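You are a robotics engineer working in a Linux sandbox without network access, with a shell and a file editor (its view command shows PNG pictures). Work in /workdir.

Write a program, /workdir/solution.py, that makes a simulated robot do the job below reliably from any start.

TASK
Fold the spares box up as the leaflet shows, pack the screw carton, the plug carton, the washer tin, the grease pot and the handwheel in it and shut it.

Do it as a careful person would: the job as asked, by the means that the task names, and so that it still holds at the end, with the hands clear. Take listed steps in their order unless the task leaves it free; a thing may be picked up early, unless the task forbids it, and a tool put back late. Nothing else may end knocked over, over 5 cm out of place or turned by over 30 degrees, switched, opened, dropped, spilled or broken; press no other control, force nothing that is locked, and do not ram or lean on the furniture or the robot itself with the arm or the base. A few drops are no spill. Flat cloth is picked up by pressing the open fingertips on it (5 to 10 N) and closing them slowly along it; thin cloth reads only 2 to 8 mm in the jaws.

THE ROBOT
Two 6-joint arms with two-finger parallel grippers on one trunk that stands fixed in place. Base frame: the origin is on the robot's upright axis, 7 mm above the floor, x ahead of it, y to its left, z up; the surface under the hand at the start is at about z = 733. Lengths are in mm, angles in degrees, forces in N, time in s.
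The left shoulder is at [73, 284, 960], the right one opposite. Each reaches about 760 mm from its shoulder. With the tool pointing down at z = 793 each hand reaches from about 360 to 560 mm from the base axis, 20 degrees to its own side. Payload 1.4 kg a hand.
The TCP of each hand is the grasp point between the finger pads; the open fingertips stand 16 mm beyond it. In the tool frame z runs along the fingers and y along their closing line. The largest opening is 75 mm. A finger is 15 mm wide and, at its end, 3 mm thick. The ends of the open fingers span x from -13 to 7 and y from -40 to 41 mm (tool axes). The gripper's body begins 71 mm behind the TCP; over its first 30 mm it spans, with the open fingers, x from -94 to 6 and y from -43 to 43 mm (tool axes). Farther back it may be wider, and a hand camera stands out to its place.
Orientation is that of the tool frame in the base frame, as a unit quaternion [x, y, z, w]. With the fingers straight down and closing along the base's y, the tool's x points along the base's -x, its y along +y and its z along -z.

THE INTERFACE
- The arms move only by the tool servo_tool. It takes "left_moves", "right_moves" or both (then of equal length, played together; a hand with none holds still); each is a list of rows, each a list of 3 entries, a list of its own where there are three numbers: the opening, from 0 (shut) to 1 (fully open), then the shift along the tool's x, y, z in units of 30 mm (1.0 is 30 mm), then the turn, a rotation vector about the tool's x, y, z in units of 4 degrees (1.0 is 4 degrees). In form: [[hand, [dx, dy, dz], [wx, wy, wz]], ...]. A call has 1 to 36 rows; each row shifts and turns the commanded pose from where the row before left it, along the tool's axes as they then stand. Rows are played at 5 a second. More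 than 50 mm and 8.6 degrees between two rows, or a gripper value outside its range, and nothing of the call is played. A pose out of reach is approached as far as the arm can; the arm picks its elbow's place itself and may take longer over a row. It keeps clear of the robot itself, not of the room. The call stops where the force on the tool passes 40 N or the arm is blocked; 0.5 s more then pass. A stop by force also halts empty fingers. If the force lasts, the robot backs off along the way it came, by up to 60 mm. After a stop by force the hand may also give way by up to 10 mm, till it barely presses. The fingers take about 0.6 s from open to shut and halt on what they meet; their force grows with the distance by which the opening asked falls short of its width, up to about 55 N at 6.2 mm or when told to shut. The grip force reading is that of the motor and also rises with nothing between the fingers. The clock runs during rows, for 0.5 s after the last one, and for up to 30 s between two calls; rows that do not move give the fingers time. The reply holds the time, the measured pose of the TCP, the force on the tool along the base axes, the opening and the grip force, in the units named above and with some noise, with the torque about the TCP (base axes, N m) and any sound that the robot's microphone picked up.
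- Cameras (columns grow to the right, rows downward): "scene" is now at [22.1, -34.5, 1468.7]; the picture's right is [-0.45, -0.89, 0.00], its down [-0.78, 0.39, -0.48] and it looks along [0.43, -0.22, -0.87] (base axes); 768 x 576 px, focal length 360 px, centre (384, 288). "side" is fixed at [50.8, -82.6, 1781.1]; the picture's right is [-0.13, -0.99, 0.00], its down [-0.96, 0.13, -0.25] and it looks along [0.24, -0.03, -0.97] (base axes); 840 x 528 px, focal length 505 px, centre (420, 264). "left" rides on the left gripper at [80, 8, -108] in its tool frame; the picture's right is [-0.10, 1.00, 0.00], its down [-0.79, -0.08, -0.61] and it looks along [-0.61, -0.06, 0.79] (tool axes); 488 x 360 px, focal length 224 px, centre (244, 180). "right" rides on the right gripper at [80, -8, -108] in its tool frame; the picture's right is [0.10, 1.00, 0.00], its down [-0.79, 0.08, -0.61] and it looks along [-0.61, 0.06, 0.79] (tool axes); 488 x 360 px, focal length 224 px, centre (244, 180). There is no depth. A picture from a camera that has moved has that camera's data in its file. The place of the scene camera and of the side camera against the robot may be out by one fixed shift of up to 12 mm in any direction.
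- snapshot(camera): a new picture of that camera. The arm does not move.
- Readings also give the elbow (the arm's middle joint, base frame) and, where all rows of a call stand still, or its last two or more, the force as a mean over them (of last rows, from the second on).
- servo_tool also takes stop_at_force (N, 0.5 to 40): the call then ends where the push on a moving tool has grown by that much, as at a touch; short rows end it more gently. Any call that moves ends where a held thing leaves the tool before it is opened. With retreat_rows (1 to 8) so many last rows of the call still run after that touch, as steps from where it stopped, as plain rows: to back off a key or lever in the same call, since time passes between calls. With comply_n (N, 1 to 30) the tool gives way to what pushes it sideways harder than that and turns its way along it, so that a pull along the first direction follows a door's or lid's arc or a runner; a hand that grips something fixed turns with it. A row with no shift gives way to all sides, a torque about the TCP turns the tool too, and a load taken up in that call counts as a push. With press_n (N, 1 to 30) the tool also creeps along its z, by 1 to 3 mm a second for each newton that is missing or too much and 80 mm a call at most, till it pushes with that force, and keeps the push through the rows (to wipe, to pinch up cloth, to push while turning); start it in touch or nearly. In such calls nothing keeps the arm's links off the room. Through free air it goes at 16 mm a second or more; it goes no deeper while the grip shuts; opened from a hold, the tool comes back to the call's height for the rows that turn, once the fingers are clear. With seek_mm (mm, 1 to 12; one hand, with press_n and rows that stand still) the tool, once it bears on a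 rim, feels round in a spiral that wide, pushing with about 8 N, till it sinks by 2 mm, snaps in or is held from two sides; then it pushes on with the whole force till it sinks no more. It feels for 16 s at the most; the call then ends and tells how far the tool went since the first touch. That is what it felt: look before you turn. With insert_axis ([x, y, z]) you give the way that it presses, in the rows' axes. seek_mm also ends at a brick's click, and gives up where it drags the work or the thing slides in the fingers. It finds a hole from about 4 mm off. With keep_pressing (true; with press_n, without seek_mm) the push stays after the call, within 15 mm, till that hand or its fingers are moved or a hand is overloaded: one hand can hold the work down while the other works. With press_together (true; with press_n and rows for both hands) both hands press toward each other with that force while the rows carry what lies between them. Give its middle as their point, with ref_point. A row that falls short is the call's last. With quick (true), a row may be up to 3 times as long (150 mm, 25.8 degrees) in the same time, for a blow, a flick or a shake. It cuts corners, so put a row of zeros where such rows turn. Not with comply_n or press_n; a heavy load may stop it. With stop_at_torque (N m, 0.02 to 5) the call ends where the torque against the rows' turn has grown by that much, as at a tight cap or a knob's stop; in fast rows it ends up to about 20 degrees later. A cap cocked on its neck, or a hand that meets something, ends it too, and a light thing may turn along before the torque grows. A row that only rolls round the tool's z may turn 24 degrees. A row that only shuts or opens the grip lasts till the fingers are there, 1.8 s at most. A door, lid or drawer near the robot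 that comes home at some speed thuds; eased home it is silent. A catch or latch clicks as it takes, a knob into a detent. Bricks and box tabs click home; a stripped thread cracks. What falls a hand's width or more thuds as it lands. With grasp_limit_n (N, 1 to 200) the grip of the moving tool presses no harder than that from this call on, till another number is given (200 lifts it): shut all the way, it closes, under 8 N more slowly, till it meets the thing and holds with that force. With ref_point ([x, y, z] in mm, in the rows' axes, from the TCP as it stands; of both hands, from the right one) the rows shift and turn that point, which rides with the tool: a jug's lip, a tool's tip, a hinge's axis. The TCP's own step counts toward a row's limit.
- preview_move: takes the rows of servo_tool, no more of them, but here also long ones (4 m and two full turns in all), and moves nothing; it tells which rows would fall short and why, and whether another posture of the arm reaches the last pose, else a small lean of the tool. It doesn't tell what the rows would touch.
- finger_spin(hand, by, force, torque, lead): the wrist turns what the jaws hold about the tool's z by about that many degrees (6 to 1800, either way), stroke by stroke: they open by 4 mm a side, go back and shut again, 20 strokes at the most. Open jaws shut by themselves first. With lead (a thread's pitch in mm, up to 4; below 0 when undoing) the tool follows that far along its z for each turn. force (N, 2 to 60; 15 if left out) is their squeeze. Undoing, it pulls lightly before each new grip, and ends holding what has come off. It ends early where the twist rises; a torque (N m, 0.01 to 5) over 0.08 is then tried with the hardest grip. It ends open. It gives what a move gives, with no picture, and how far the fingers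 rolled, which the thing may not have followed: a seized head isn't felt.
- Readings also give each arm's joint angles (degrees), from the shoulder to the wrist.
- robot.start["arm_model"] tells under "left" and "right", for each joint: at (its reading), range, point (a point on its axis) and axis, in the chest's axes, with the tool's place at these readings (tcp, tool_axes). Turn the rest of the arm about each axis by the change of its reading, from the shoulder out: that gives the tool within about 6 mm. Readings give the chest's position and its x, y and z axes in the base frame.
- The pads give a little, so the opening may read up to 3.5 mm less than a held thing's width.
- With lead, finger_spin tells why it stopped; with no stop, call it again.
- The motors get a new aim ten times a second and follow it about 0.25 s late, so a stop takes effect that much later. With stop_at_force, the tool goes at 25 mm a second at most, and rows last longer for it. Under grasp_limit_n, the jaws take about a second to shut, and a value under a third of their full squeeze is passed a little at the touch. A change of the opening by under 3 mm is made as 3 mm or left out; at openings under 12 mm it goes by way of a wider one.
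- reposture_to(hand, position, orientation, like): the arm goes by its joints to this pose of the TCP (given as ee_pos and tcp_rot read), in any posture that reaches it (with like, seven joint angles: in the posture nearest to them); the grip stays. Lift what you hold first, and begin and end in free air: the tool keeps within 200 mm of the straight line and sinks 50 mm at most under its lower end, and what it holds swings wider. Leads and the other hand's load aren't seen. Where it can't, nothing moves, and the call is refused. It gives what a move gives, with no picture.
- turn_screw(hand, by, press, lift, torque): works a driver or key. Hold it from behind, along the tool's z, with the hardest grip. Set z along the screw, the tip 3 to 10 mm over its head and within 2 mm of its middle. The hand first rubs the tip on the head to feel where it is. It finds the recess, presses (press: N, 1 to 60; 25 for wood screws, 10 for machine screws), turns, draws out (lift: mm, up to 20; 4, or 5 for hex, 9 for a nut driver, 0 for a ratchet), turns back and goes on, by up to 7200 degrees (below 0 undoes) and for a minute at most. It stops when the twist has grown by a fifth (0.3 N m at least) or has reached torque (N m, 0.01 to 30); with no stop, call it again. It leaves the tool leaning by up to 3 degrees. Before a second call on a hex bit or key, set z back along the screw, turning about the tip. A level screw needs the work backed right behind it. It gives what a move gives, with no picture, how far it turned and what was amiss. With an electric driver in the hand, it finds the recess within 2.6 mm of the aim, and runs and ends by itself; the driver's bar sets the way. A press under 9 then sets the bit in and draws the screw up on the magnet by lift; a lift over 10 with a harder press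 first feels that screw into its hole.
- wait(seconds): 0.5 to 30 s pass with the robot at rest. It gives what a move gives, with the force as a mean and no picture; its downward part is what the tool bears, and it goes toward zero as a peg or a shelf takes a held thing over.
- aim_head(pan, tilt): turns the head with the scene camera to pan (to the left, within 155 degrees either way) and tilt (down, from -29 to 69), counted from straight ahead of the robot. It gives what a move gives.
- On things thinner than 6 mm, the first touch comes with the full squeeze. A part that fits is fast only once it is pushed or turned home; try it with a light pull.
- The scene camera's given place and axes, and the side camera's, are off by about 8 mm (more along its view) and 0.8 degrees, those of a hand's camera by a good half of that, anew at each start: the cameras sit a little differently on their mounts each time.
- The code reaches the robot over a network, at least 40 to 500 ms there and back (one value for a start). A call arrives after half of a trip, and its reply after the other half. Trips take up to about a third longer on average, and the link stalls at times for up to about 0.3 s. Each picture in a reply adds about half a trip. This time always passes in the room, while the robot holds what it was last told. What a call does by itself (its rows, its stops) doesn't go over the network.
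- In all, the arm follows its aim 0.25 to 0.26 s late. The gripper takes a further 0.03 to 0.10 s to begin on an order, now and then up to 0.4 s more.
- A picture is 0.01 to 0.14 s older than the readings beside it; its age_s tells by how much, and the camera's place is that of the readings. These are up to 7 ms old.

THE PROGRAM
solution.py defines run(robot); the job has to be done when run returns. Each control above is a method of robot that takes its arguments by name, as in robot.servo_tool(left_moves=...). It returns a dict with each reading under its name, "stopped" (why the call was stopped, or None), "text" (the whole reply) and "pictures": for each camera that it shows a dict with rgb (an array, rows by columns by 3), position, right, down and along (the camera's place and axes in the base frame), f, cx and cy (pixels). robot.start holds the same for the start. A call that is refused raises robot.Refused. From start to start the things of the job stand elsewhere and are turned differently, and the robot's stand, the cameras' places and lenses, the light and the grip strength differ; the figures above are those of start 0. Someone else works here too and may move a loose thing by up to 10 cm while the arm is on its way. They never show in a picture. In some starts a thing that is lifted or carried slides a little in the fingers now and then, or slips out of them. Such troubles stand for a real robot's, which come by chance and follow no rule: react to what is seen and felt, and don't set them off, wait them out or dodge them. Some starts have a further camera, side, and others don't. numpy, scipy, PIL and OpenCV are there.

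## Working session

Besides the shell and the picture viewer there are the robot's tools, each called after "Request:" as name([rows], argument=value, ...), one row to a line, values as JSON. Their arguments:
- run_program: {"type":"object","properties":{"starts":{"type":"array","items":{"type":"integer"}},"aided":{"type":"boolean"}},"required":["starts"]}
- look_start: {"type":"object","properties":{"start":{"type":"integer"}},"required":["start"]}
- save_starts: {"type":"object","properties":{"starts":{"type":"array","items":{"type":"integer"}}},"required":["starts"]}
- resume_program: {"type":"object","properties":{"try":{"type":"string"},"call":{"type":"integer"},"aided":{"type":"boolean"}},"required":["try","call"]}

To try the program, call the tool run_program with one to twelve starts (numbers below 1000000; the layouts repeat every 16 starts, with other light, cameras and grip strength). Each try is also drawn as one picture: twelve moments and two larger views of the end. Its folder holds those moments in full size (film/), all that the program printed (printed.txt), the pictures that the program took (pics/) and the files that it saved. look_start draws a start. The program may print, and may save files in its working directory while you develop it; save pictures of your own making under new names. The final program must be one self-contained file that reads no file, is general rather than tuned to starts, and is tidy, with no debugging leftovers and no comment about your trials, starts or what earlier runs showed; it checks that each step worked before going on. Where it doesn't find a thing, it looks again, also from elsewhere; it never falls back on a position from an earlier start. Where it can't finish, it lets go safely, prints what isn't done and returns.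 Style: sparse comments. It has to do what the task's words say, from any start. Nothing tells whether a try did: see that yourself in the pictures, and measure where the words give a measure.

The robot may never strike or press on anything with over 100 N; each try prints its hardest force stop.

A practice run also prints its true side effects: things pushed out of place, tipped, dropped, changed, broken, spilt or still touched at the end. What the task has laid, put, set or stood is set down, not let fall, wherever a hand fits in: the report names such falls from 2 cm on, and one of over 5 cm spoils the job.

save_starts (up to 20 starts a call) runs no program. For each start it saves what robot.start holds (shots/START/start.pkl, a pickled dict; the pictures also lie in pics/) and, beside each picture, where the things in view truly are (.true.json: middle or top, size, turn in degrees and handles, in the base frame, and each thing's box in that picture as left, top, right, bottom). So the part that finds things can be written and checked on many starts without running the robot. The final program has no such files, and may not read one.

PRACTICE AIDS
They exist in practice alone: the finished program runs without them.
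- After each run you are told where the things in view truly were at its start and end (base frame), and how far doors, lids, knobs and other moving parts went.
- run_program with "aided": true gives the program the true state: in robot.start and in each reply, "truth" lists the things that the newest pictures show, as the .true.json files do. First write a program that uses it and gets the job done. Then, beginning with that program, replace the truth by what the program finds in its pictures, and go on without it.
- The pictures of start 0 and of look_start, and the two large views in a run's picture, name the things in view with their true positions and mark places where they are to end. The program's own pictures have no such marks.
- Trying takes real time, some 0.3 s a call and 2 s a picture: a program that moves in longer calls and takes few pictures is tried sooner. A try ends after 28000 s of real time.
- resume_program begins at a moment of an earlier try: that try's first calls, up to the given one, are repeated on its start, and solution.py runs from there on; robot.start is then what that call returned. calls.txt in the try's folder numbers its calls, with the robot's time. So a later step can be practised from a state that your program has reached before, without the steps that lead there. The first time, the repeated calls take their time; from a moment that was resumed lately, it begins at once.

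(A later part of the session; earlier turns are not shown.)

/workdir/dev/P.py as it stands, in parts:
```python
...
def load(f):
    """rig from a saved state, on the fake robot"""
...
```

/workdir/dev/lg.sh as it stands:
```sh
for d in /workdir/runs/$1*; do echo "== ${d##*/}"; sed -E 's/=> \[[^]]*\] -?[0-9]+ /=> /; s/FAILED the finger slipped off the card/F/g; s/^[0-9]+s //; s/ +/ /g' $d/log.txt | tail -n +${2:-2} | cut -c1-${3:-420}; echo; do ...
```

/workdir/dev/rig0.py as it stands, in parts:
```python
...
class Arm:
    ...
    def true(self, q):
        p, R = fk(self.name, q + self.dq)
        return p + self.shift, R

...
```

```bash
cd /workdir && cat src/e_plan.py && cat src/x_practice.py
```

```text
# ---------------------------------------------------------------- setting the box where the hands can work on it

ALL_CARD = ("bench", *PANELS)


class Hinge:
    """A crease, and steps for an open hand that reaches across it. A positive roll turns it the way the card folds.

    The way is the hand's place along the crease, which way round it is and how it leans along the crease."""

    def __init__(self, box, name, way=(0, 1, 0)):
        self.origin, self.axes = box.crease(name)
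        self.along, self.flip, self.pitch = way

    def out(self, angle):
        return self.axes @ rot(Y, -angle)[:, 0]

    def point(self, angle, radius):
        return self.origin + self.axes[:, 1] * self.along + self.out(angle) * radius - self.out(angle + 90) * CARD / 2

    def polar(self, p):
        x, _, z = (p - self.origin) @ self.axes
        radius = np.hypot(x, z)
        return wrap(np.degrees(np.arctan2(z, x) + CARD / 2 / radius) - 90) + 90, radius

    def step(self, p, roll, width, finger=1, depth=0.0, **more):
        """The pad of the outer (1) or the inner (-1) finger at p, so far from its end."""
        R = self.axes @ rot(Y, -roll) @ rot(X, self.pitch) @ leaning(90 * self.flip)
        up = R.T @ self.out(roll + 90)
        across = finger * np.sign(R[:, 1] @ self.axes[:, 0]) * width / 2
        return Step(p, R, width, TIP + (-5 * np.clip(10 * up[0], -1, 1), across, 0) + depth * up, **more)


def each_way(steps, alongs, pitches=range(-30, 31, 10)):
    """Options for both hands, from a function that gives the key steps for a way of reaching across a crease."""
    ways = {way: steps(way) for way in product(alongs, (1, -1), pitches)}
    return [Option(hand, own, abs(way[0]) / 40 + (way[2] / 11) ** 2, way) for way, own in ways.items() for hand in HANDS]


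def lowest(R):
    """The point of the shut fingertips that touches a level surface first."""
    return TIP - np.clip(10 * R[2], -1, 1) * (5, 2, 0)


def pinch(box, name, way, angle=None):
    """The fingers shut on a standing panel."""
    hinge, angle = Hinge(box, name, way), angle or box.angles[name]
    return hinge.step(hinge.point(angle, 22) + hinge.out(angle + 90) * CARD / 2, angle - 90, 0, speed=35)


def presses(box, spots, force, against=0 * Z):
    """The ways to hold the card down with shut fingers, and what they may touch."""
    options, attitudes = [], [(0, 0), *product(range(0, 360, 45), (17, 34))]
    for yaw, (toward, lean) in product(range(0, 360, 45), attitudes):
        R = leaning(yaw, toward, lean)
        for spot in spots:
            down = Step(box.at(*spot, CARD), R, 0, lowest(R), speed=30)
            steps = [down.shifted(-70 * R[:, 2]), down, down.but(push=against - force * Z), down.but(push=-force * Z)]
            options += [Option(hand, steps, lean / 8) for hand in HANDS]
    return options, ["bench"] + [name for name in PANELS if box.pose(name)[1][2, 2] > 0.98]


def clamps(box, ys, force=7):
    """The ways to hold the box by one of its standing sides."""
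    def steps(name, way):
        shut = pinch(box, name, way)
        return [shut.shifted(55 * Z, width=30), shut.but(width=30, hold=3), shut, shut.but(hold=6), shut.but(push=-force * Z)]

    return [option for name, s in zip(SIDES, (1, -1)) if box.angles[name] > 70
            for option in each_way(partial(steps, name), [s * y for y in ys], range(-30, 31, 15))], ALL_CARD


def drags(box):
    """The ways to set the open fingertips on the base."""
    options = []
    for x, y, yaw, pitch in product((-40, 20), (-40, 40), range(0, 360, 30), (-20, 0, 20)):
        down = Step(box.at(x, y, CARD), box.axes @ leaning(yaw) @ rot(Y, pitch), OPEN, TIP - 5 * np.sign(pitch) * X, speed=30)
        options += [Option(hand, [down.shifted(70 * Z), down, down, down.but(push=-9 * Z)], abs(pitch) / 5) for hand in HANDS]
    return options, ("bench", "base")


def approach(rig, hand, steps):
    if not rig.hold:
        rig.make_way(hand, steps)
    rig.travel(hand, steps[0])
    if rig.eyes.track([hand]) > 9:
        raise Failed("the box has moved")


@contextmanager
def holding(rig, hold):
    approach(rig, hold.hand, hold.steps)
    rig.move(hold.hand, [hold.steps[1], *hold.steps[3:]], 30)
    rig.hold = hold
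    yield
    rig.hold = None
    rig.move(hold.hand, hold.steps[1::-1])


@contextmanager
def working(rig, ways, sweeps=()):
    """Gets one hand to hold the box and the other to where its work begins; gives that hand and its way."""
    work, hold = arrange(rig, ways, sweeps)
    with holding(rig, hold):
        approach(rig, work.hand, work.steps)
        yield work.hand, work.way
        rig.make_way(hold.hand, hold.steps)


def between(box, goal, share):
    return box.moved(box.centre + share * (goal.centre - box.centre), box.yaw + share * (goal.yaw - box.yaw))


def haul(rig, goal):
    """The best grip for sliding the box toward a goal, and how far that gets it. Only a grip on a side can turn it."""
    box, shifted = rig.box, goal.moved(goal.centre, rig.box.yaw)
    grips = [(*clamps(box, (-50, 0, 50), 0), goal)]
    if not rig.packed and box.distance(shifted) > 12:
        grips.append((*drags(box), shifted))
    for share, (options, touching, end) in product((1, 0.75, 0.5, 0.3), grips):
        merits = dict.fromkeys(options, 0)
        for part in (0, 0.5, 1):
            merits = {option: merits[option] + option.merit for option in rig.rate(merits, touching, between(box, end, part * share))}
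        if merits:
            return max(merits, key=merits.get), between(box, end, share)
    return None, box


def slide(rig, goal):
    for _ in range(5):
        box, (grip, stop) = rig.box, haul(rig, goal)
        if not grip:
            return
        turn, held = stop.axes @ box.axes.T, grip.steps[-1]
        *off, there = (step.but(p=stop.centre + turn @ (step.p - box.centre), R=turn @ step.R) for step in (*grip.steps[:2], held))
        push = held.push + (0.5 - 0.45 * held.push[2]) * unit(there.p - held.p)
        steps = [*grip.steps, held.but(push=push), there.but(push=push, hold=1), there, *off[::-1]]
        approach(rig, grip.hand, steps)
        rig.move(grip.hand, steps[1:], 25)
        rig.box = stop
        rig.park(grip.hand)
        rig.eyes.track(shift=15, turn=8)
        log('slid', grip.hand[0], round(rig.box.distance(stop)), round(rig.box.distance(goal)))
        if rig.box.distance(goal) < 14:
            return


def clearance(box, poses, things):
    """How far the box stays from these things in each pose, given as x, y, z and yaw."""
    points = (rim(box)[0][::3] - box.centre) @ box.axes
    return block_gaps(poses[:, None, :3] + points @ rot(Z, -poses[:, 3]), 0, things).min(1)


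def roomy(rig, poses, sweeps, gap):
    """The poses in which the box can go through these sets of angles."""
    for angles in sweeps:
        poses = poses[clearance(rig.box.folded(angles), poses, rig.walls + TRUNK) > gap]
    return poses


def places(rig, sweeps):
    """The poses on the bench to which the box can be slid in a straight line, and how many spares are in the way."""
    box, here = rig.box, np.r_[rig.box.centre, rig.box.yaw]
    turns, pitch = (range(-50, 51, 10), 20) if max(map(box.angles.get, SIDES)) > 70 else ([0], 10)
    goals = np.array([(x, y, here[2], here[3] + turn) for x, y, turn in product(range(240, 600, pitch), range(-340, 220, pitch), turns)])
    goals = goals[(rig.inland(goals[:, :3]) > 80) & (rig.inland(goals[:, :3] + 110 * rot(Z, goals[:, 3])[..., 1]) > 25)]
    goals = roomy(rig, goals, [{}, *sweeps], 12)
    least, shares = min(clearance(box, here[None], rig.walls + TRUNK)[0] - 1, 10), np.linspace(0.1, 1, 10)
    for share in shares:
        goals = goals[clearance(box, here + share * (goals - here), rig.walls + TRUNK) > least]
    blocked = np.zeros(len(goals))
    for spare in rig.spares.values():
        blocked += leeway(box, here + shares[:, None, None] * (goals - here), spare.foot).min(0) < spare.radius + 8
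    return goals, blocked


def leeway(box, poses, points):
    """How far points of the bench are from the box in these poses."""
    local = np.einsum("...i,...ij", points - poses[..., :3], rot(Z, poses[..., 3]))
    return block_gaps(local, 0, box.moved(0 * Z, 0).blocks())


def best_place(rig, goals, blocked, worth):
    """Tries the goals, each time the one that may be the best for all that is known."""
    points, bounds, found = goals * (1, 1, 0, 2.5), np.zeros(len(goals)), [(-np.inf, 0)]
    fares = np.linalg.norm(points - np.r_[rig.box.centre[:2], 0, 2.5 * rig.box.yaw], axis=1) / 30 + 24 * blocked ** 0.7
    while len(found) <= min(len(goals), np.interp(max(found)[0], (-90, -45, -25), (150, 40, 10))):
        k = np.argmax(bounds - fares)
        found.append((worth(rig.box.moved(goals[k, :3], goals[k, 3])) - fares[k], k))
        bounds = np.minimum(bounds, found[-1][0] + fares[k] + 1.5 * np.linalg.norm(points - points[k], axis=1))
        bounds[k] = -np.inf
    value, k = max(found)
    return (rig.box.moved(goals[k, :3], goals[k, 3]), value) if len(goals) and value + fares[k] > -100 else (None, -np.inf)


def best_ways(rig, box, works, holds=None):
    """The best options for working and for holding, were the box to lie like this one, and their merit."""
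    def rated(options, touching=ALL_CARD, angles=()):
        return rig.rate(options, touching, box.folded(dict(angles)))

    works = rated(*works)
    if not works:
        return None, None, -150
    work, hold, value = rig.pair(works, rated(*holds)) if holds else (works[0], None, 2 * works[0].merit)
    return work, hold, max(value, works[0].merit - 100)


def arrange(rig, ways, sweeps=()):
    """Slides the box, if need be, to where one of the ways can be carried out with room to spare, and returns the best."""
    enough = -45
    for _ in range(4):
        box, options = rig.box, ways(rig.box)
        free = len(roomy(rig, np.array([[*box.centre, box.yaw]]), sweeps, 2))
        work, hold, value = best_ways(rig, box, *options) if free else (None, None, -np.inf)
        if value < enough:
            rig.eyes.count_spares()
            goal, promise = best_place(rig, *places(rig, sweeps), lambda there: best_ways(rig, there, *options)[2])
            log_place(value, goal, promise)
        if work and (value >= enough or value > promise - 5):
            log_plan(rig, work, hold, value)
            return work, hold
        if not goal:
            break
        clear_way(rig, goal)
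        slide(rig, goal)
        enough = min(enough, promise - 15)
    raise Failed("the hands cannot get at the box")

np.set_printoptions(precision=1, suppress=True, linewidth=200)
import pickle, os, time, traceback
WATCH, DATA, T0 = (), [], time.time()


class Spy:
    """Passes calls on, keeps the truth and the numbers of the calls."""
    def __init__(s, robot): s.robot, s.start, s.Refused, s.n, s.T, s.fresh, s.last = robot, robot.start, robot.Refused, 0, {}, {}, None
    def __getattr__(s, name):
        def call(**k):
            s.n += 1; s.last = r = getattr(s.robot, name)(**k)
            if name == 'snapshot':
                for t in r.get('truth', []): k = t['name'].replace('spares box ', ''); s.T[k] = t; s.fresh[k] = s.n
            if r.get('stopped'): log(f'[{s.n} STOP {r["stopped"][:70]}]')
            for line in r['text'].split('\n'):
                if 'heard' in line.lower(): log(f'[{s.n}{line[6:60]}]')
            return r
        return call


LOG = open('log.txt', 'w') if os.path.basename(os.getcwd()) not in ('src', 'dev') else open('/tmp/log.txt', 'w')
LOUD = False


def log(*a):
    print(*a, end=' ', file=LOG, flush=True)
    if LOUD: print(*a, end=' ')


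def short(k): return ''.join(w[0] for w in k.split())


def save(rig, tag):
    eyes = rig.eyes
    S = dict(arms=rig.arms, box=rig.box, bench=rig.bench, walls=rig.walls), {k: (s.foot, s.yaw) for k, s in rig.spares.items()}, dict(tracker=eyes.tracker, casts=eyes.casts, mounts=eyes.mounts)
    def flat(o):
        if isinstance(o, dict): return {k: flat(v) for k, v in o.items()}
        if isinstance(o, (Arm, Box, Tracker, Build)): return {'__c': type(o).__name__, **flat(vars(o))}
        return o
    pickle.dump([flat(x) for x in S], open(f'{rig.robot.n}.pkl', 'wb')); log(f'<{tag}@{rig.robot.n}>')


def log_start(rig, name): log(f'\n{time.time() - T0:.0f}s'); save(rig, short(name))


def log_end(rig, name):
    T, b = rig.robot.T, rig.box; t = T.get('spares box')
    if t: log('=>', (b.centre - t['centre'])[:2].round(), round(b.yaw - t['yaw']), ' '.join(f"{short(k)}{T[k]['now']:.0f}/{a:.0f}" for k, a in b.angles.items() if k in T and (k == name or abs(T[k]['now'] - a) > 3.5 and rig.robot.fresh[k] > rig.robot.n - 12)))


def log_gauge(eyes, names, views, scanned):
    rig = eyes.rig; T = rig.robot.T
    log('g', ','.join(f"{T[k]['now'] if k in T else np.nan:.0f}/{scanned.angles[k]:.0f}/{rig.box.angles[k]:.0f}" for k in names))
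    pickle.dump((names, {k: t['now'] for k, t in T.items() if 'now' in t}, (rig.box.centre, rig.box.yaw, rig.box.angles), [(v.camera, v.picture, v.cast, vars(eyes.tracker.lens(v)), v.arms) for v in views]), open(f'g{rig.robot.n}.pkl', 'wb'))


def log_place(value, goal, promise): log(f'place {value:.0f}->{promise:.0f}', goal and f'{goal.centre[0]:.0f},{goal.centre[1]:.0f},{goal.yaw:.0f}')


def log_plan(rig, work, hold, value):
    log(f'plan{value:.0f}', work.hand[0], work.way if isinstance(work.way, tuple) and len(work.way) == 3 else '', '%.0f,%.0f' % tuple(((hold.steps[1].p - rig.box.centre) @ rig.box.axes)[:2]) if hold else '')


def peek(rig, *names, cams=('left', 'right', 'scene')):
    n = rig.robot.n
    for c in cams:
        rig.robot.snapshot(camera=c)
        if names and all(rig.robot.fresh.get(k, 0) > n for k in names): break
    return [rig.robot.T[k]['now'] if rig.robot.fresh.get(k, 0) > n else None for k in names]


def log_step(rig, hand, step, off):
    if WATCH: log('\n', peek(rig, *WATCH, cams=(hand, 'scene', OTHER[hand])), 'off', (off @ rig.box.axes).round(), 'P', (step.push @ rig.box.axes).round(), rig.robot.T['spares box']['centre'][:2])


def begin(robot, state=None):
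    if 't' not in robot.start: robot.start = robot.wait(seconds=0.5)
    rig = Rig(Spy(robot)); eyes = rig.eyes
    if state:
        def un(o):
            if not isinstance(o, dict): return o
            d = {k: un(v) for k, v in o.items()}
            if '__c' not in d: return d
            c = globals()[d.pop('__c')]
            if c is Box: return Box(d['centre'], d['yaw'], d['angles'])
            x = c.__new__(c); vars(x).update(d); return x
        import base64, zlib
        a, s, e = map(un, pickle.loads(zlib.decompress(base64.b85decode(state)))); vars(rig).update(a); vars(eyes).update(e)
        rig.robot.n = FIRST_CALL
        for k, sp in spares().items():
            if k in s: sp.foot, sp.yaw = s[k]; rig.spares[k] = sp
        if robot.start['t'] > 1:
            for h, a in rig.arms.items():
                q = a.q; a.read(robot.start)
                if np.abs(a.q - q).max() > 1:
                    print('RESYNC', h, a.q - q); a.rebase(a.q); p, R = frames(h, a.q)[2:]
                    a.read(rig.robot.reposture_to(hand=h, position=list(p), orientation=list(Rot.from_matrix(R).as_quat())))
    return rig


def job(rig, a=0, b=None):
    # 0 sides, 1-4 ears, 5 raise, 6 lock, 7 pack, 8 flap, 9-10 wings, 11 hoist, 12 crease, 13 shut
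    for k, (f, *args) in list(enumerate(JOB))[a:b]:
        log(f'#{k}'); f(rig, *args)
    log('\nEND'); save(rig, 'end')


def run(robot):
    rig = begin(robot, STATE)
    try:
        if not STATE: rig.eyes.survey()
        main(rig)
    except Exception as e:
        save(rig, 'err'); text = 'ERR', repr(e), [f'{f.name}:{f.lineno}' for f in traceback.extract_tb(e.__traceback__)][2:]
        log(*text); print(*text)
```

```bash
cd /workdir && cat src/f_fold.py
```

```text
# ---------------------------------------------------------------- folding

FINGER_END = np.array([(x, y, 0) for x in (6, -7) for y in (2.7, 0)])
FINGER_TAPER = np.array([(x, y, -1) for x in (0.01, -0.66) for y in (0.19, 0)])
FRONT_SPOTS = list(product((-55, -25, 0, 25, 55), (0, 50)))
LOCKED = {"front wall": 90, "wall top": 80, "inner wall": 100}

# The panels that are turned up from the bench: their span, the force that this takes, the angle to rest at,
# and where to work on them and to hold the card down.
UPTURNS = {
    "right side": (49, 6.5, 90, (-50, 0, 50), list(product((-60, 0), (-50, 0, 50)))),
    "left side": (49, 6.5, 90, (-50, 0, 50), list(product((60, 0), (-50, 0, 50)))),
    "right lid wing": (41.5, 7.1, 94, (47, 15, -20), list(product((-50, 0), (208, 243, 275)))),
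    "left lid wing": (41.5, 7.1, 94, (-47, -15, 20), list(product((50, 0), (208, 243, 275)))),
    "lid flap": (42, 7.9, 68, (-55, -25, 0, 25, 55), list(product((-55, -25, 0, 25, 55), (245, 280)))),
}


def sprung(angle):
    """Where a crease comes to rest that has been bent this far."""
    return max(0.63 * (angle - 14), 0)


def bend(rig, hand, hinge, steps, most, inward=0.0, back=False):
    """Takes a finger round a crease, pushing harder while it lags, and perhaps back. Returns how far the card was bent."""
    arm, more, peak, done = rig.arms[hand], np.zeros(3), 0.0, []
    for step in steps:
        axes = hinge.axes @ rot(Y, -hinge.polar(step.p)[0])
        for _ in range(5):
            done.append(step.but(push=step.push + axes @ (more - X * inward * max(more[2], 0))))
            rig.move(hand, done[-1:])
            off = (step.p - arm.reached(done[-1])) @ axes
            if abs(off[0]) > 19 or off[2] < -20:
                log('slip', round(peak), off)
                raise Failed("the finger slipped off the card")
            peak = max(peak, hinge.polar(arm.reached(done[-1]))[0])
            more = np.clip(more + (0.05, 0.1 * bool(inward), 0.25) * off, (-1.5, -3, -most), (1.5 * (not inward), 3, most))
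            if off[2] < (2 if step is steps[-1] else 5):
                break
    log(f'peak{peak:.0f},{more[2]:.0f}N')
    steps = [step for step in done[::-1] if back and hinge.polar(step.p)[0] > sprung(peak)]
    rig.move(hand, [step.but(push=share * step.push, speed=60, hold=0) for step, share in zip(steps, np.linspace(0.6, 0, len(steps)))])
    return peak


def lift_steps(hinge, span, force, end, roll=-8):
    """The outer finger slides along the bench to a panel's edge, leans on it and takes it up by friction."""
    edge = hinge.step(hinge.point(0, span), roll, 55, speed=30)
    beside = edge.shifted(9 * hinge.out(0))
    steps = [beside.shifted(60 * Z), beside, beside.but(push=-5 * Z, hold=1), edge.but(push=-2.4 * force * hinge.out(0) - 3 * Z, hold=2)]
    for angle in np.linspace(0, end, 2 + int(end / 6))[1:]:
        lean = 1 / np.tan(np.radians(max(angle - roll - 10, 22.5)))
        push = force * (min(angle / 14, 1.1) * hinge.out(angle + 90) - lean * hinge.out(angle))
        steps.append(hinge.step(hinge.point(angle, span), roll, 55, push=push, speed=5 + span / 5))
    return steps


def sweep_steps(hinge, span, force, start, end):
    """The outer finger comes down beside a raised panel and takes it on round its crease."""
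    depth = min(span * np.sin(np.radians(start)), 15.0)
    edge = hinge.step(hinge.point(start, span), -8, 55, depth=depth, speed=30)
    beside = edge.shifted(9 * hinge.out(0))
    steps = [beside.shifted((depth + 25) * Z), beside, edge, edge.but(push=-force / 2 * np.cos(np.radians(start)) * hinge.out(0))]
    for angle in np.linspace(start, end, 2 + int((end - start) / 13))[1:]:
        roll, width = np.interp(angle, (start, start + 60), (-8, 4)), np.interp(angle, (40, 90), (55, 32))
        push = hinge.out(angle + 90) - max(np.cos(np.radians(angle)), 0.2) * hinge.out(angle)
        push *= force * (angle + 16 - max(start, sprung(angle))) / 95
        if angle < 90 + roll:
            steps.append(hinge.step(hinge.point(angle, span), roll, width, depth=depth, push=push, speed=35))
        else:
            steps.append(hinge.step(hinge.point(angle, span - depth), roll, width, push=push * span / (span - depth), speed=35))
    return steps


def upturn_ways(name, box):
    span, force, goal, alongs, spots = UPTURNS[name]

    def key_steps(way):
        hinge = Hinge(box, name, way)
        *sweep, last = sweep_steps(hinge, span, force, 25, 14 + goal / 0.63)[:2:-3][::-1]
        lift = lift_steps(hinge, span, force, 25)
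        return [*lift[:4], lift[-1], *sweep, last.but(push=2 * last.push)]

    return [each_way(key_steps, alongs)], presses(box, spots, 19, 1.4 * force * Hinge(box, name).out(0))


def turn_up(rig, name):
    """Lifts a panel off the bench, and bends it so far over that it springs back to its angle."""
    span, force, goal = UPTURNS[name][:3]
    beyond = 14 + goal / 0.63
    with working(rig, partial(upturn_ways, name), [{name: 60}, {name: 90}]) as (hand, way):
        for tries in range(6):
            hinge, start = Hinge(rig.box, name, way), rig.box.angles[name]
            if start >= 12:
                steps, first = sweep_steps(hinge, span, force, start, beyond), 4
            elif tries:
                steps, first = lift_steps(hinge, span, force, 45), 6
            else:
                # A first small lift leaves the edge high enough for the fingertip to get under it.
                steps, first = lift_steps(hinge, span, force, 25), -1
            rig.move(hand, steps[:first])
            rest = max(start, sprung(bend(rig, hand, hinge, steps[first:], force * (1.2 + (start >= 12)), back=True)))
            beside = hinge.step(hinge.point(rest, span) + 12 * hinge.out(0), -8, 55)
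            rig.move(hand, [beside, beside.shifted(40 * Z)])
            rig.box = rig.box.folded({name: rest})
            if rest > 12:
                rig.eyes.gauge(shapes(name))
            short = goal - rig.box.angles[name]
            if short < 2.5 or start >= 12 and beyond > 174:
                break
            beyond = min(beyond + short * (start >= 12), 176)


def ear_steps(box, name, way, count=15, end=160):
    """The inner finger takes an ear round while the outer one stays behind the side, which it sets upright in the end."""
    side, (roll, flip, pitch) = PANELS[name][0], way
    hinge, wall, start = Hinge(box.folded({side: 88}), name), Hinge(box, side, (0, flip, pitch)), box.angles[name]
    inward, steps = -wall.out(0), []
    for angle in np.linspace(start, end, count):
        R, onward = wall.step(hinge.origin, np.interp(angle, (40, 120), (roll, 0)), 0).R, hinge.out(angle + 90)
        mirror, depth = np.array([1, np.sign(R[:, 1] @ inward), 1]), np.interp(angle, (-30, 0, 40, 110), (24, 36, 35, 20))
        corners = (FINGER_END + np.multiply.outer((0, depth / -R[2, 2]), FINGER_TAPER)).reshape(-1, 3) * mirror @ R.T * (1, 1, 0)
        ahead = corners @ onward
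        jut = np.average(corners, 0, np.exp(ahead / 3))
        jut += onward * (ahead.max() - jut @ onward)
        p = hinge.point(angle, np.interp(angle, (20, 160), (49, 36))) + (22 - depth) * Z
        width = max((p - jut - hinge.origin) @ inward + np.interp(angle, (100, end), (12, 2)), 13)
        steps.append(Step(p, R, width, TIP + mirror * Y * width / 2 + jut @ R, onward * np.interp(angle, (start, 100, end), (0, 1, 0)), 40))
    beside = steps[0].shifted(-hinge.out(start + 90) * (10 + 0.8 * max(87 - box.angles[side], 0)))
    upright = wall.step(hinge.origin - 20 * hinge.out(0) + 5 * Z, 0, 72, push=3 * inward, speed=30, hold=2)
    clear = upright.shifted(-8 * inward, push=0 * Z, hold=0)
    return [beside.shifted(55 * Z), beside, *steps, upright, clear, clear.shifted(45 * Z)]


def turn_in(rig, name):
    def ways(box):
        options = each_way(lambda way: ear_steps(box, name, way, 4), (-15, -5))
        for option in options:
            overhang = (FINGER_TAPER @ option.steps[2].R.T @ Hinge(box, name).out(180)).max()
            option.cost += 5 + option.way[0] / 3 + 20 * max(overhang, 0)
        return (options, (name, PANELS[name][0])), presses(box, list(product((-55, 55), (-165, -55, 55, 116))), 16)

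    with working(rig, ways) as (hand, way):
        steps = ear_steps(rig.box, name, way)
        rig.move(hand, steps[:3], 20)
        peak = bend(rig, hand, Hinge(rig.box.folded({PANELS[name][0]: 88}), name), steps[3:-3], 4, 0.7)
        rig.move(hand, steps[-3:])
        rig.box = rig.box.folded({name: sprung(peak), PANELS[name][0]: 90})


def set_upright(rig, name, angle=90):
    """Friction in a well bent crease keeps a panel at the angle to which the fingers turn it."""
    def steps(way):
        a, b = pinch(rig.box, name, way), pinch(rig.box, name, way, angle)
        return [a.shifted(60 * Z, width=32), a.but(width=32), a.but(hold=5), b.but(push=-2 * Z, hold=2), b.but(width=32, hold=3),
                b.shifted(-60 * b.R[:, 2], width=32)]

    work, _ = arrange(rig, lambda box: [(each_way(steps, (-50, 0, 50)), [name])])
    approach(rig, work.hand, work.steps)
    rig.move(work.hand, steps(work.way), 15)
    rig.box = rig.box.folded({name: 90})


def raise_front(rig, name):
    """Bends the front wall up by its far edge, and its upper half over the ears."""
    def strokes(way):
        hinge, top = Hinge(rig.box, "front wall", way), Hinge(rig.box.folded({"front wall": 93}), name, way)
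        start = rig.box.angles["front wall"]
        steps = lift_steps(hinge, 100.5, 2.6, 60, -20) if start < 7 else sweep_steps(hinge, 100.5, 2.8, start, max(start, 60))
        steps += [hinge.step(hinge.point(angle, radius), -20, 55, push=4 * hinge.out(angle + 90), speed=35)
                  for angle, radius in ((68, 92), (76, 84), (84, 82), (92, 82), (99, 82))]
        return hinge, steps, top, [hinge.step(top.point(angle, 32), -15, 55, push=7 * top.out(angle + 90), speed=35) for angle in (20, 35, 50, 65)]

    def key_steps(way):
        _, steps, _, over = strokes(way)
        return steps[:4] + steps[-6::5] + over[-1:]

    with working(rig, lambda box: ([each_way(key_steps, (-20, 0, 20))], presses(box, FRONT_SPOTS, 19))) as (hand, way):
        hinge, steps, top, over = strokes(way)
        if rig.box.angles["front wall"] < 7:
            first = lift_steps(hinge, 100.5, 3.2, 8, -20)
            low = first[3].shifted(5 * Z, push=-4 * hinge.out(0), speed=15, hold=0)
            rig.move(hand, [*first, low])
            steps[0] = low.shifted(9 * hinge.out(0), push=0 * Z)
        rig.move(hand, steps[:4])
        bend(rig, hand, hinge, steps[4:], 4)
        bend(rig, hand, top, over, 6)
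        rig.move(hand, [steps[k].but(push=0 * Z) for k in (-1, -5)] + [steps[-6].shifted(25 * hinge.out(0), push=0 * Z)])
        rig.box = rig.box.folded({"front wall": 52, name: 29})


def roll_step(box, way, wall, top):
    """The inner finger on the inner wall; towards the end the outer one backs the front wall."""
    first = min(top * 0.9, 96)
    hinge, inner = Hinge(box, "front wall", way), Hinge(box.folded({"front wall": wall, "wall top": first}), "inner wall", way)
    if wall + top < 100:
        p = inner.point(top - first, 44.6) - 19 * Z + 6.3 * hinge.out(0)
    else:
        p = inner.point(top - first, np.interp(top, (90, 120, 160), (27, 31, 37))) + np.interp(wall + top, (170, 190), (2.7, 0)) * hinge.out(0)
    width = min(55, (hinge.origin - p) @ hinge.out(0) + np.interp(top, (115, 135, 160), (16, 5, 8))) if top > 95 else 55
    push = np.interp(wall + top, (120, 180, 230, 250), (0, 5, 5, 3)) * -Z - 2 * hinge.out(0)
    return hinge.step(p, np.interp(top, (40, 90, 120, 160), (0, -8, -8, 14)), width, -1, push=push, speed=35)


def lock_front(rig, name):
    """Rolls the inner wall down over the ears and pinches it till its tabs click home."""
    def steps(way):
        wall, top = rig.box.angles["front wall"], rig.box.angles["wall top"] + rig.box.angles[name]
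        path = [*np.linspace((wall, top), (90, top + 15), 4), *((90, angle) for angle in np.arange(160, top + 20, -13)[::-1])]
        rolling = [roll_step(rig.box, way, *angles) for angles in path]
        beside = rolling[0].shifted(-12 * rig.box.axes[:, 1], push=0 * Z)
        return [beside.shifted(40 * Z), beside, *rolling]

    def ways(box):
        options = each_way(lambda way: steps(way)[:2] + [roll_step(box, way, 90, top) for top in (90, 160)], (-20, 0, 20), range(-20, 21, 10))
        return (options, ALL_CARD, LOCKED), presses(box, FRONT_SPOTS, 19, -5 * box.axes[:, 1])

    arrange(rig, ways)
    for side in SIDES:
        set_upright(rig, side)
    with working(rig, ways) as (hand, way):
        hinge, rolling, rig.heard = Hinge(rig.box, "front wall", way), steps(way), ""
        rig.move(hand, rolling[:2], 15)
        if abs(rig.guide(hand, rolling[2:], 6)[2]) > 14:
            raise Failed("the inner wall does not go down")
        for roll, height in ((18, 12), (24, 9), (14, 9), (20, 14)):
            shut = hinge.step(hinge.point(90, height) - 7 * hinge.out(0), roll, 0, push=-5 * Z, hold=6)
            free = shut.shifted(10 * Z, width=40, push=0 * Z, hold=4)
            for grip in (55, 25, 10, 4):
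                rig.move(hand, [shut], grip)
                log(rig.arms[hand].opening)
            rig.move(hand, [free])
            if "click" in rig.heard:
                break
        rig.move(hand, [free.shifted(70 * Z, width=50, hold=0)])
        rig.box = rig.box.folded(LOCKED)


def shapes(name):
    """The sets of angles that a panel, and those that fold with it, may have."""
    if name in LOCKED:
        return [LOCKED] + [dict(zip(LOCKED, (wall, 0.9 * top, 0.1 * top))) for wall, top in product(range(0, 71, 5), range(0, 130, 9))]
    if name in SIDES:
        ears = borne_by([name]) - {name}
        return [{**dict.fromkeys(ears, ear), name: angle} for angle in range(0, 104, 3) for ear in range(0, -50 if angle > 78 else -1, -8)]
    if name in ("back wall", "lid"):
        return [{"back wall": wall, "lid": lid} for wall, lid in product(range(0, 91, 5), repeat=2)]
    return [{name: angle} for angle in range(-56 * ("ear" in name), 112, 2)]


def fold(rig, name, least, action):
    """Works on a panel until it is seen to rest at this angle or more."""
    trouble = "it springs back"
    for _ in range(6):
        log_start(rig, name)
        try:
            action(rig, name)
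        except Failed as failure:
            log('FAILED', failure)
            trouble = failure
            rig.let_go()
        rig.eyes.inspect(shapes(name))
        log_end(rig, name)
        if rig.box.angles[name] >= least:
            return
    raise Failed(f"the {name} could not be folded: {trouble}")


def fold_sides(rig):
    for name in sorted(SIDES, key=lambda name: -best_ways(rig, rig.box, *upturn_ways(name, rig.box))[2]):
        fold(rig, name, 84, turn_up)
```

```bash
cd /workdir && sh dev/lg.sh 101 1 400 | tail -40; ls runs/101_start12 runs/101_start12/film; ls runs/101_start12/pics | tail -80 | tr '\n' ' '
```

```text
== 101_start12
#7 
<p@640> plan-4 r | screw carton lookr 1 held lift 8.0 | washer tin lookr 2 held lift 6.0 | grease pot lookr 2 held lift 3.0 | handwheel lookr 3 held draw 221.0 lookr 3 held lift 6.0 | plug carton lookr 7 held draw 210.0 lookr 4 held lift 2.0 #8 
<lf@720> place -150->-45 540,-200,42 slid r 4 4 plan-40 l (0, -1, 20) -25,245 slip 0 [ 95.9 26.7 -113.6] F g 38/35/36 => lf38/36 lfe90/81 
<lf@758> plan-45 l (-55, -1, 20) 25,245 peak125,-4N g 65/63/65 peak132,-4N g 72/73/72 g 72/68/69 => lf72/69 lfe90/81 #9 
<rlw@812> plan-23 l (47, -1, -10) -50,275 peak36,-1N g 18/17/17 peak169,-3N g 91/90/91 peak170,-4N g 95/93/94 g 95/94/95 => lfe90/80 rlw95/95 #10 
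<llw@883> place -150->-33 560,-100,62 slid r 5 5 plan-33 r (20, 1, -10) 50,208 peak24,3N peak46,-3N g 24/22/22 peak168,-4N g 89/95/95 g 89/90/89 => llw89/89 lfe90/80 #11 
<bw@960> plan-25 l (40, -1, 20) 0,-35 g 17/20/20,-1/-6/-5 => bw17/20 l-1/-5 lf60/70 lfe90/80 #12 
<l@987> place -129->-49 440,-80,21 slid r 4 4 plan-43 l -15,-45 g 34/35/35,6/4/4 => l6/4 lf60/70 lfe90/81 
END <end@1024> #13 
<l@1024> plan-17 r (30, -1, -30) <near@1032> 
 [None, 74.0, 62.9] off [1. 2. 2.] P [-0. 1. -0.] [430.0, -78.0] 
 [None, 77.9, 70.5] off [-0. 2. -1.] P [ 0. 1. -0.] [430.0, -76.0] 
 [None, 79.7, 71.3] off [ 1. -2. 0.] P [-0. 1. -0.] [424.0, -64.0] 
 [None, 84.1, 64.7] off [ 0. -3. -5.] P [ 0. 0. -6.] [424.0, -63.0] 
 [None, 82.6, 60.4] off [ -1. -13. -4.] P [ 0. -4. -6.] [424.0, -63.0] 
 [None, 80.7, 60.4] off [-14. -8. -17.] P [-2. -6. -6.] [443.0, -70.0] g 44/48/51,46/42/47 => bw44/51 l46/47 lf60/70 lfe90/80 
<l@1082> plan-15 r (0, -1, -30) LOST 100 0.063 <near@1088> 
 [69.6, 58.0, 72.0] off [-22. -27. -29.] P [-6. -4. -6.] [468.0, -100.0] 
 [72.9, 57.3, 77.3] off [-17. -13. -29.] P [-8. -3. -6.] [468.0, -100.0] 
 [74.0, 57.0, 81.0] off [-16. -4. -32.] P [-8. -3. -6.] [468.0, -100.0] 
 [74.5, 57.4, 80.7] off [-15. -4. -41.] P [-8. -3. -6.] [468.0, -100.0] 
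 [73.6, 57.7, 80.6] off [-15. -18. -38.] P [-8. -3. -6.] [467.0, -100.0] 
 [70.8, 58.1, 80.3] off [-17. -36. -46.] P [-8. -3. -6.] [467.0, -99.0] GLOST 0 g 31/92/92,33/89/89 => bw31/92 l33/89 lf54/70 lfe90/80 
END <end@1131> 

runs/101_start12:
1024.pkl
1032.pkl
1082.pkl
1088.pkl
1131.pkl
640.pkl
720.pkl
758.pkl
812.pkl
883.pkl
960.pkl
987.pkl
calls.txt
film
film.png
g1024.pkl
g1082.pkl
g1131.pkl
g758.pkl
g785.pkl
g799.pkl
g812.pkl
g834.pkl
g855.pkl
g870.pkl
g883.pkl
g926.pkl
g947.pkl
g960.pkl
g987.pkl
log.txt
pics
printed.txt
solution.py

runs/101_start12/film:
00_0s.png
01_176s.png
02_651s.png
03_1248s.png
04_1590s.png
05_1706s.png
06_1774s.png
07_1916s.png
08_2051s.png
09_2079s.png
10_2106s.png
11_2200s.png
820_right.json 820_right.png 824_scene.json 824_scene.png 826_right.json 826_right.png 830_scene.json 830_scene.png 832_left.json 832_left.png 844_scene.json 844_scene.png 846_left.json 846_left.png 848_right.json 848_right.png 858_scene.json 858_scene.png 860_left.json 860_left.png 862_right.json 862_right.png 867_scene.json 867_scene.png 870_left.json 870_left.png 874_right.json 874_right.png 878_scene.json 878_scene.png 880_right.json 880_right.png 884_scene.json 884_scene.png 886_left.json 886_left.png 893_scene.json 893_scene.png 895_left.json 895_left.png 897_right.json 897_right.png 914_scene.json 914_scene.png 916_left.json 916_left.png 918_right.json 918_right.png 929_scene.json 929_scene.png 931_left.json 931_left.png 933_right.json 933_right.png 938_scene.json 938_scene.png 941_left.json 941_left.png 945_right.json 945_right.png 949_scene.json 949_scene.png 951_right.json 951_right.png 956_scene.json 956_scene.png 959_scene.json 959_scene.png 961_left.json 961_left.png 965_scene.json 965_scene.png 967_right.json 967_right.png 985_scene.json 985_scene.png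 987_left.json 987_left.png 989_right.json 989_right.png 
```

View /workdir/runs/101_start12/film.png

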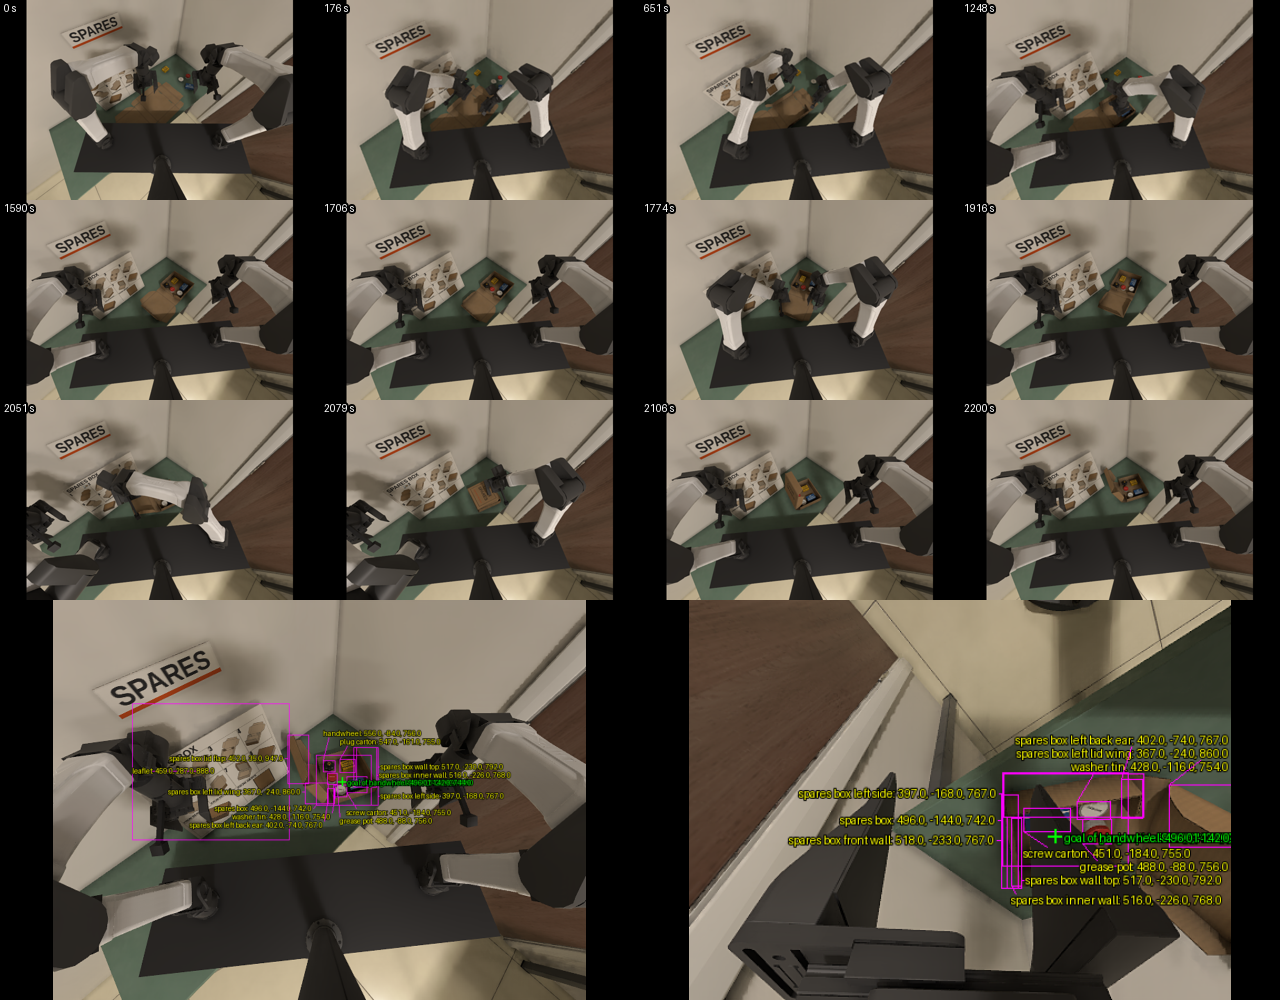

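```bash
cd /workdir && ls runs/101_start12/pics | grep -E '^10[0-9][0-9]_.*png' | tr '\n' ' '; cat runs/101_start12/printed.txt | tail -30; cat shots/12/pics/000_scene.true.json | head -c 5000
```

```text
1006_scene.png 1008_left.png 1010_right.png 1015_scene.png 1018_left.png 1022_right.png 1026_scene.png 1028_right.png 1032_scene.png 1034_left.png 1042_scene.png 1045_left.png 1049_right.png 1053_scene.png 1055_right.png 1060_scene.png 1063_scene.png 1065_right.png 1069_scene.png 1071_left.png 1079_scene.png 1082_left.png 1086_right.png 1091_scene.png 1093_right.png 1099_right.png {"time_s": 0.0, "things": [{"name": "spares box", "centre": [340.0, 34.0, 742.0], "size": [203.0, 183.0, 3.0], "yaw": 44.0, "tilt": 0, "foot_top_z": [741.0, 744.0], "box": [326, 256, 429, 350]}, {"name": "screw carton", "centre": [490.0, -228.0, 752.0], "size": [68.0, 44.0, 22.0], "yaw": -105.0, "tilt": 0, "foot_top_z": [741.0, 763.0], "box": [456, 239, 482, 261]}, {"name": "spares box inside", "top": [339.0, 35.0, 744.0], "size": [176.0, 146.0], "yaw": 44.0}, {"name": "plug carton", "centre": [673.0, -34.0, 752.0], "size": [54.0, 40.0, 22.0], "yaw": -43.0, "tilt": 0, "foot_top_z": [741.0, 763.0], "box": [390, 190, 411, 210]}, {"name": "washer tin", "centre": [559.0, -162.0, 751.0], "size": [46.0, 46.0, 20.0], "yaw": 178.0, "tilt": 0, "foot_top_z": [741.0, 761.0], "box": [437, 222, 453, 238]}, {"name": "grease pot", "centre": [594.0, -225.0, 753.0], "size": [40.0, 40.0, 24.0], "yaw": -139.0, "tilt": 0, "foot_top_z": [741.0, 765.0], "box": [458, 212, 472, 228]}, {"name": "handwheel", "centre": [603.0, 69.0, 753.0], "size": [47.0, 46.0, 24.0], "yaw": 52.0, "tilt": 0, "foot_top_z": [741.0, 765.0]}, {"name": "spares box back wall", "centre": [259.0, 117.0, 742.0], "moves": "turns", "axis": [0.72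, 0.7, 0.0], "pivot": [276.0, 99.0, 742.0], "now": -0.0, "shut_open": [90.0, 0.0], "box": [311, 296, 378, 355]}, {"name": "spares box left front ear", "centre": [332.0, -138.0, 742.0], "handles": [[355.0, -148.0, 742.0]], "moves": "turns", "axis": [-0.72, -0.7, 0.0], "pivot": [311.0, -118.0, 742.0], "now": -0.0, "shut_open": [90.0, 0.0], "box": [429, 289, 453, 315]}, {"name": "spares box right side", "centre": [430.0, 122.0, 742.0], "moves": "turns", "axis": [0.7, -0.72, 0.0], "pivot": [413.0, 105.0, 742.0], "now": 0.0, "shut_open": [90.0, 0.0], "box": [315, 246, 367, 295]}, {"name": "spares box right back ear", "centre": [349.0, 205.0, 742.0], "handles": [[332.0, 217.0, 742.0]], "moves": "turns", "axis": [0.72, 0.7, 0.0], "pivot": [369.0, 185.0, 742.0], "now": 0.0, "shut_open": [90.0, 0.0], "box": [302, 284, 326, 308]}, {"name": "leaflet", "centre": [459.0, 287.0, 888.0], "size": [420.0, 121.0, 295.0], "yaw": -51.0, "tilt": 0, "foot_top_z": [741.0, 1035.0], "box": [185, 195, 319, 319]}, {"name": "spares box left side", "centre": [250.0, -54.0, 742.0], "moves": "turns", "axis": [-0.7, 0.72, 0.0], "pivot": [267.0, -37.0, 742.0], "now": 0.0, "shut_open": [90.0, 0.0], "box": [379, 303, 442, 355]}, {"name": "spares box left back ear", "centre": [169.0, 29.0, 742.0], "handles": [[161.0, 51.0, 742.0]], "moves": "turns", "axis": [0.72, 0.7, 0.0], "pivot": [188.0, 8.0, 742.0], "now": 0.0, "shut_open": [90.0, 0.0], "box": [375, 350, 385, 355]}, {"name": "spares box front wall", "centre": [421.0, -49.0, 742.0], "moves": "turns", "axis": [-0.72, -0.7, 0.0], "pivot": [404.0, -32.0, 742.0], "now": -0.0, "shut_open": [90.0, 0.0], "box": [377, 245, 442, 302]}, {"name": "spares box lid", "centre": [181.0, 196.0, 742.0], "moves": "turns", "axis": [0.72, 0.7, 0.0], "pivot": [242.0, 134.0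, 742.0], "now": 0.0, "shut_open": [90.0, 0.0], "box": [257, 309, 355, 355]}]}
```

```bash
cd /workdir && ls runs | tr '\n' ' '; grep -l -i "lid" runs/0[0-7]*/solution.py | wc -l; for f in runs/0*/printed.txt; do if grep -q -E "lid[^a-z]*(5[56])" $f; then echo $f $(wc -c < $f); fi; done; python3 - <<'E'
import json,glob
seen={}
for f in glob.glob('shots/*/pics/*.true.json'):
    T=json.load(open(f))['things']
    b=[t for t in T if t['name']=='spares box']
    if not b: continue
    import numpy as np
    c=np.array(b[0]['centre']); a=np.radians(b[0]['yaw']); R=np.array([[np.cos(a),-np.sin(a),0],[np.sin(a),np.cos(a),0],[0,0,1]])
    for t in T:
        if t['name'] not in seen and 'spares box' in t['name']:
            seen[t['name']]={k:(((np.array(v)-c)@R).round().tolist() if k in('handles','centre','pivot','top') else v) for k,v in t.items() if k not in('name','box','axis','moves','now')}
for k,v in seen.items(): print(k,v)
E
```

```text
002_start0 003_start0 004_start0 004_start12 005_start0 006_start0 007_start0 008_start12 009_start0 010_start12 011_start12 012_start12 013_start12 014_start0 015_start0 016_start0 017_start0 018_start12 019_start12 020_start0 021_start12 022_start12 023_start12 024_start12 025_start12 026_start12 027_start12 028_start12 029_start12 029_start19 029_start2 029_start26 029_start5 030_start0 030_start12 031_start12 032_start12 033_start12 034_start12 035_start12 036_start12 037_start12 038_start12 039_start12 040_start12 041_start12 042_start12 043_start12 044_start12 045_start12 046_start12 047_start12 048_start12 049_start12 050_start12 051_start12 052_start12 053_start12 054_start12 055_start12 056_start12 057_start12 058_start12 059_start12 060_start12 061_start12 062_start12 063_start12 064_start12 065_start12 066_start12 067_start12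 068_start12 069_start12 070_start12 071_start12 072_start12 073_start12 074_start12 075_start12 076_start12 077_start12 078_start12 079_start12 080_start12 081_start12 082_start12 083_start12 084_start12 085_start12 086_start12 087_start12 088_start12 089_start12 090_start12 091_start0 091_start12 091_start5 092_start0 093_start0 093_start12 093_start5 094_start0 095_start0 096_start0 097_start0 098_start0 099_start0 100_start0 101_start12 70
spares box {'centre': [0.0, 0.0, 0.0], 'size': [203.0, 183.0, 3.0], 'yaw': 67.0, 'tilt': 0, 'foot_top_z': [743.0, 746.0]}
spares box inside {'top': [-1.0, 2.0, 2.0], 'size': [176.0, 146.0], 'yaw': 67.0}
spares box left side {'centre': [-126.0, 1.0, 0.0], 'pivot': [-102.0, 1.0, 0.0], 'shut_open': [90.0, 0.0]}
spares box left back ear {'centre': [-126.0, 117.0, 0.0], 'handles': [[-116.0, 138.0, 0.0]], 'pivot': [-127.0, 89.0, 0.0], 'shut_open': [90.0, 0.0]}
spares box back wall {'centre': [1.0, 116.0, 0.0], 'pivot': [0.0, 91.0, 0.0], 'shut_open': [90.0, 0.0]}
spares box left front ear {'centre': [-128.0, -116.0, 0.0], 'handles': [[-118.0, -139.0, 0.0]], 'pivot': [-128.0, -87.0, 0.0], 'shut_open': [90.0, 0.0]}
spares box front wall {'centre': [-2.0, -116.0, 0.0], 'pivot': [-1.0, -92.0, 0.0], 'shut_open': [90.0, 0.0]}
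spares box wall top {'centre': [-2.0, -144.0, 0.0], 'pivot': [-1.0, -141.0, 0.0], 'shut_open': [90.0, 0.0]}
spares box inner wall {'centre': [-1.0, -171.0, 0.0], 'handles': [[-2.0, -188.0, 0.0]], 'pivot': [-2.0, -147.0, 0.0], 'shut_open': [90.0, 0.0]}
spares box right side {'centre': [125.0, -1.0, 0.0], 'pivot': [101.0, -0.0, 0.0], 'shut_open': [90.0, 0.0]}
spares box right back ear {'centre': [126.0, 114.0, 0.0], 'handles': [[123.0, 136.0, 0.0]], 'pivot': [127.0, 88.0, 0.0], 'shut_open': [90.0, 0.0]}
spares box right front ear {'centre': [127.0, -117.0, 0.0], 'handles': [[123.0, -140.0, 0.0]], 'pivot': [127.0, -87.0, 0.0], 'shut_open': [90.0, 0.0]}
spares box lid {'centre': [-0.0, 227.0, 0.0], 'pivot': [0.0, 140.0, 0.0], 'shut_open': [90.0, 0.0]}
spares box left lid wing {'centre': [-115.0, 231.0, 0.0], 'handles': [[-129.0, 243.0, 0.0]], 'pivot': [-96.0, 228.0, 0.0], 'shut_open': [90.0, 0.0]}
```

```bash
cd /workdir && for n in $(seq 40 90); do d=runs/0${n}_start12; [ -d $d ] && echo "$n $(wc -l < $d/calls.txt) $(sed -n '/^def main/,$p' $d/solution.py | grep -o -E 'shut_[a-z]*|tuck[a-z_]*|close[a-z_]*' | sort -u | tr '\n' ' ')"; done | awk 'NF>2'; for n in $(seq 40 90); do d=runs/0${n}_start12; if [ -d $d ] && grep -q -E "56[.0-9]*[ ,/]+[a-z]*56" $d/printed.txt; then echo HIT $n; fi; done
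```

```text
83 1162 shut_step 
84 1139 shut_step 
85 1146 shut_step 
86 1142 shut_step 
87 1144 shut_step 
88 1162 shut_step 
HIT 81
```

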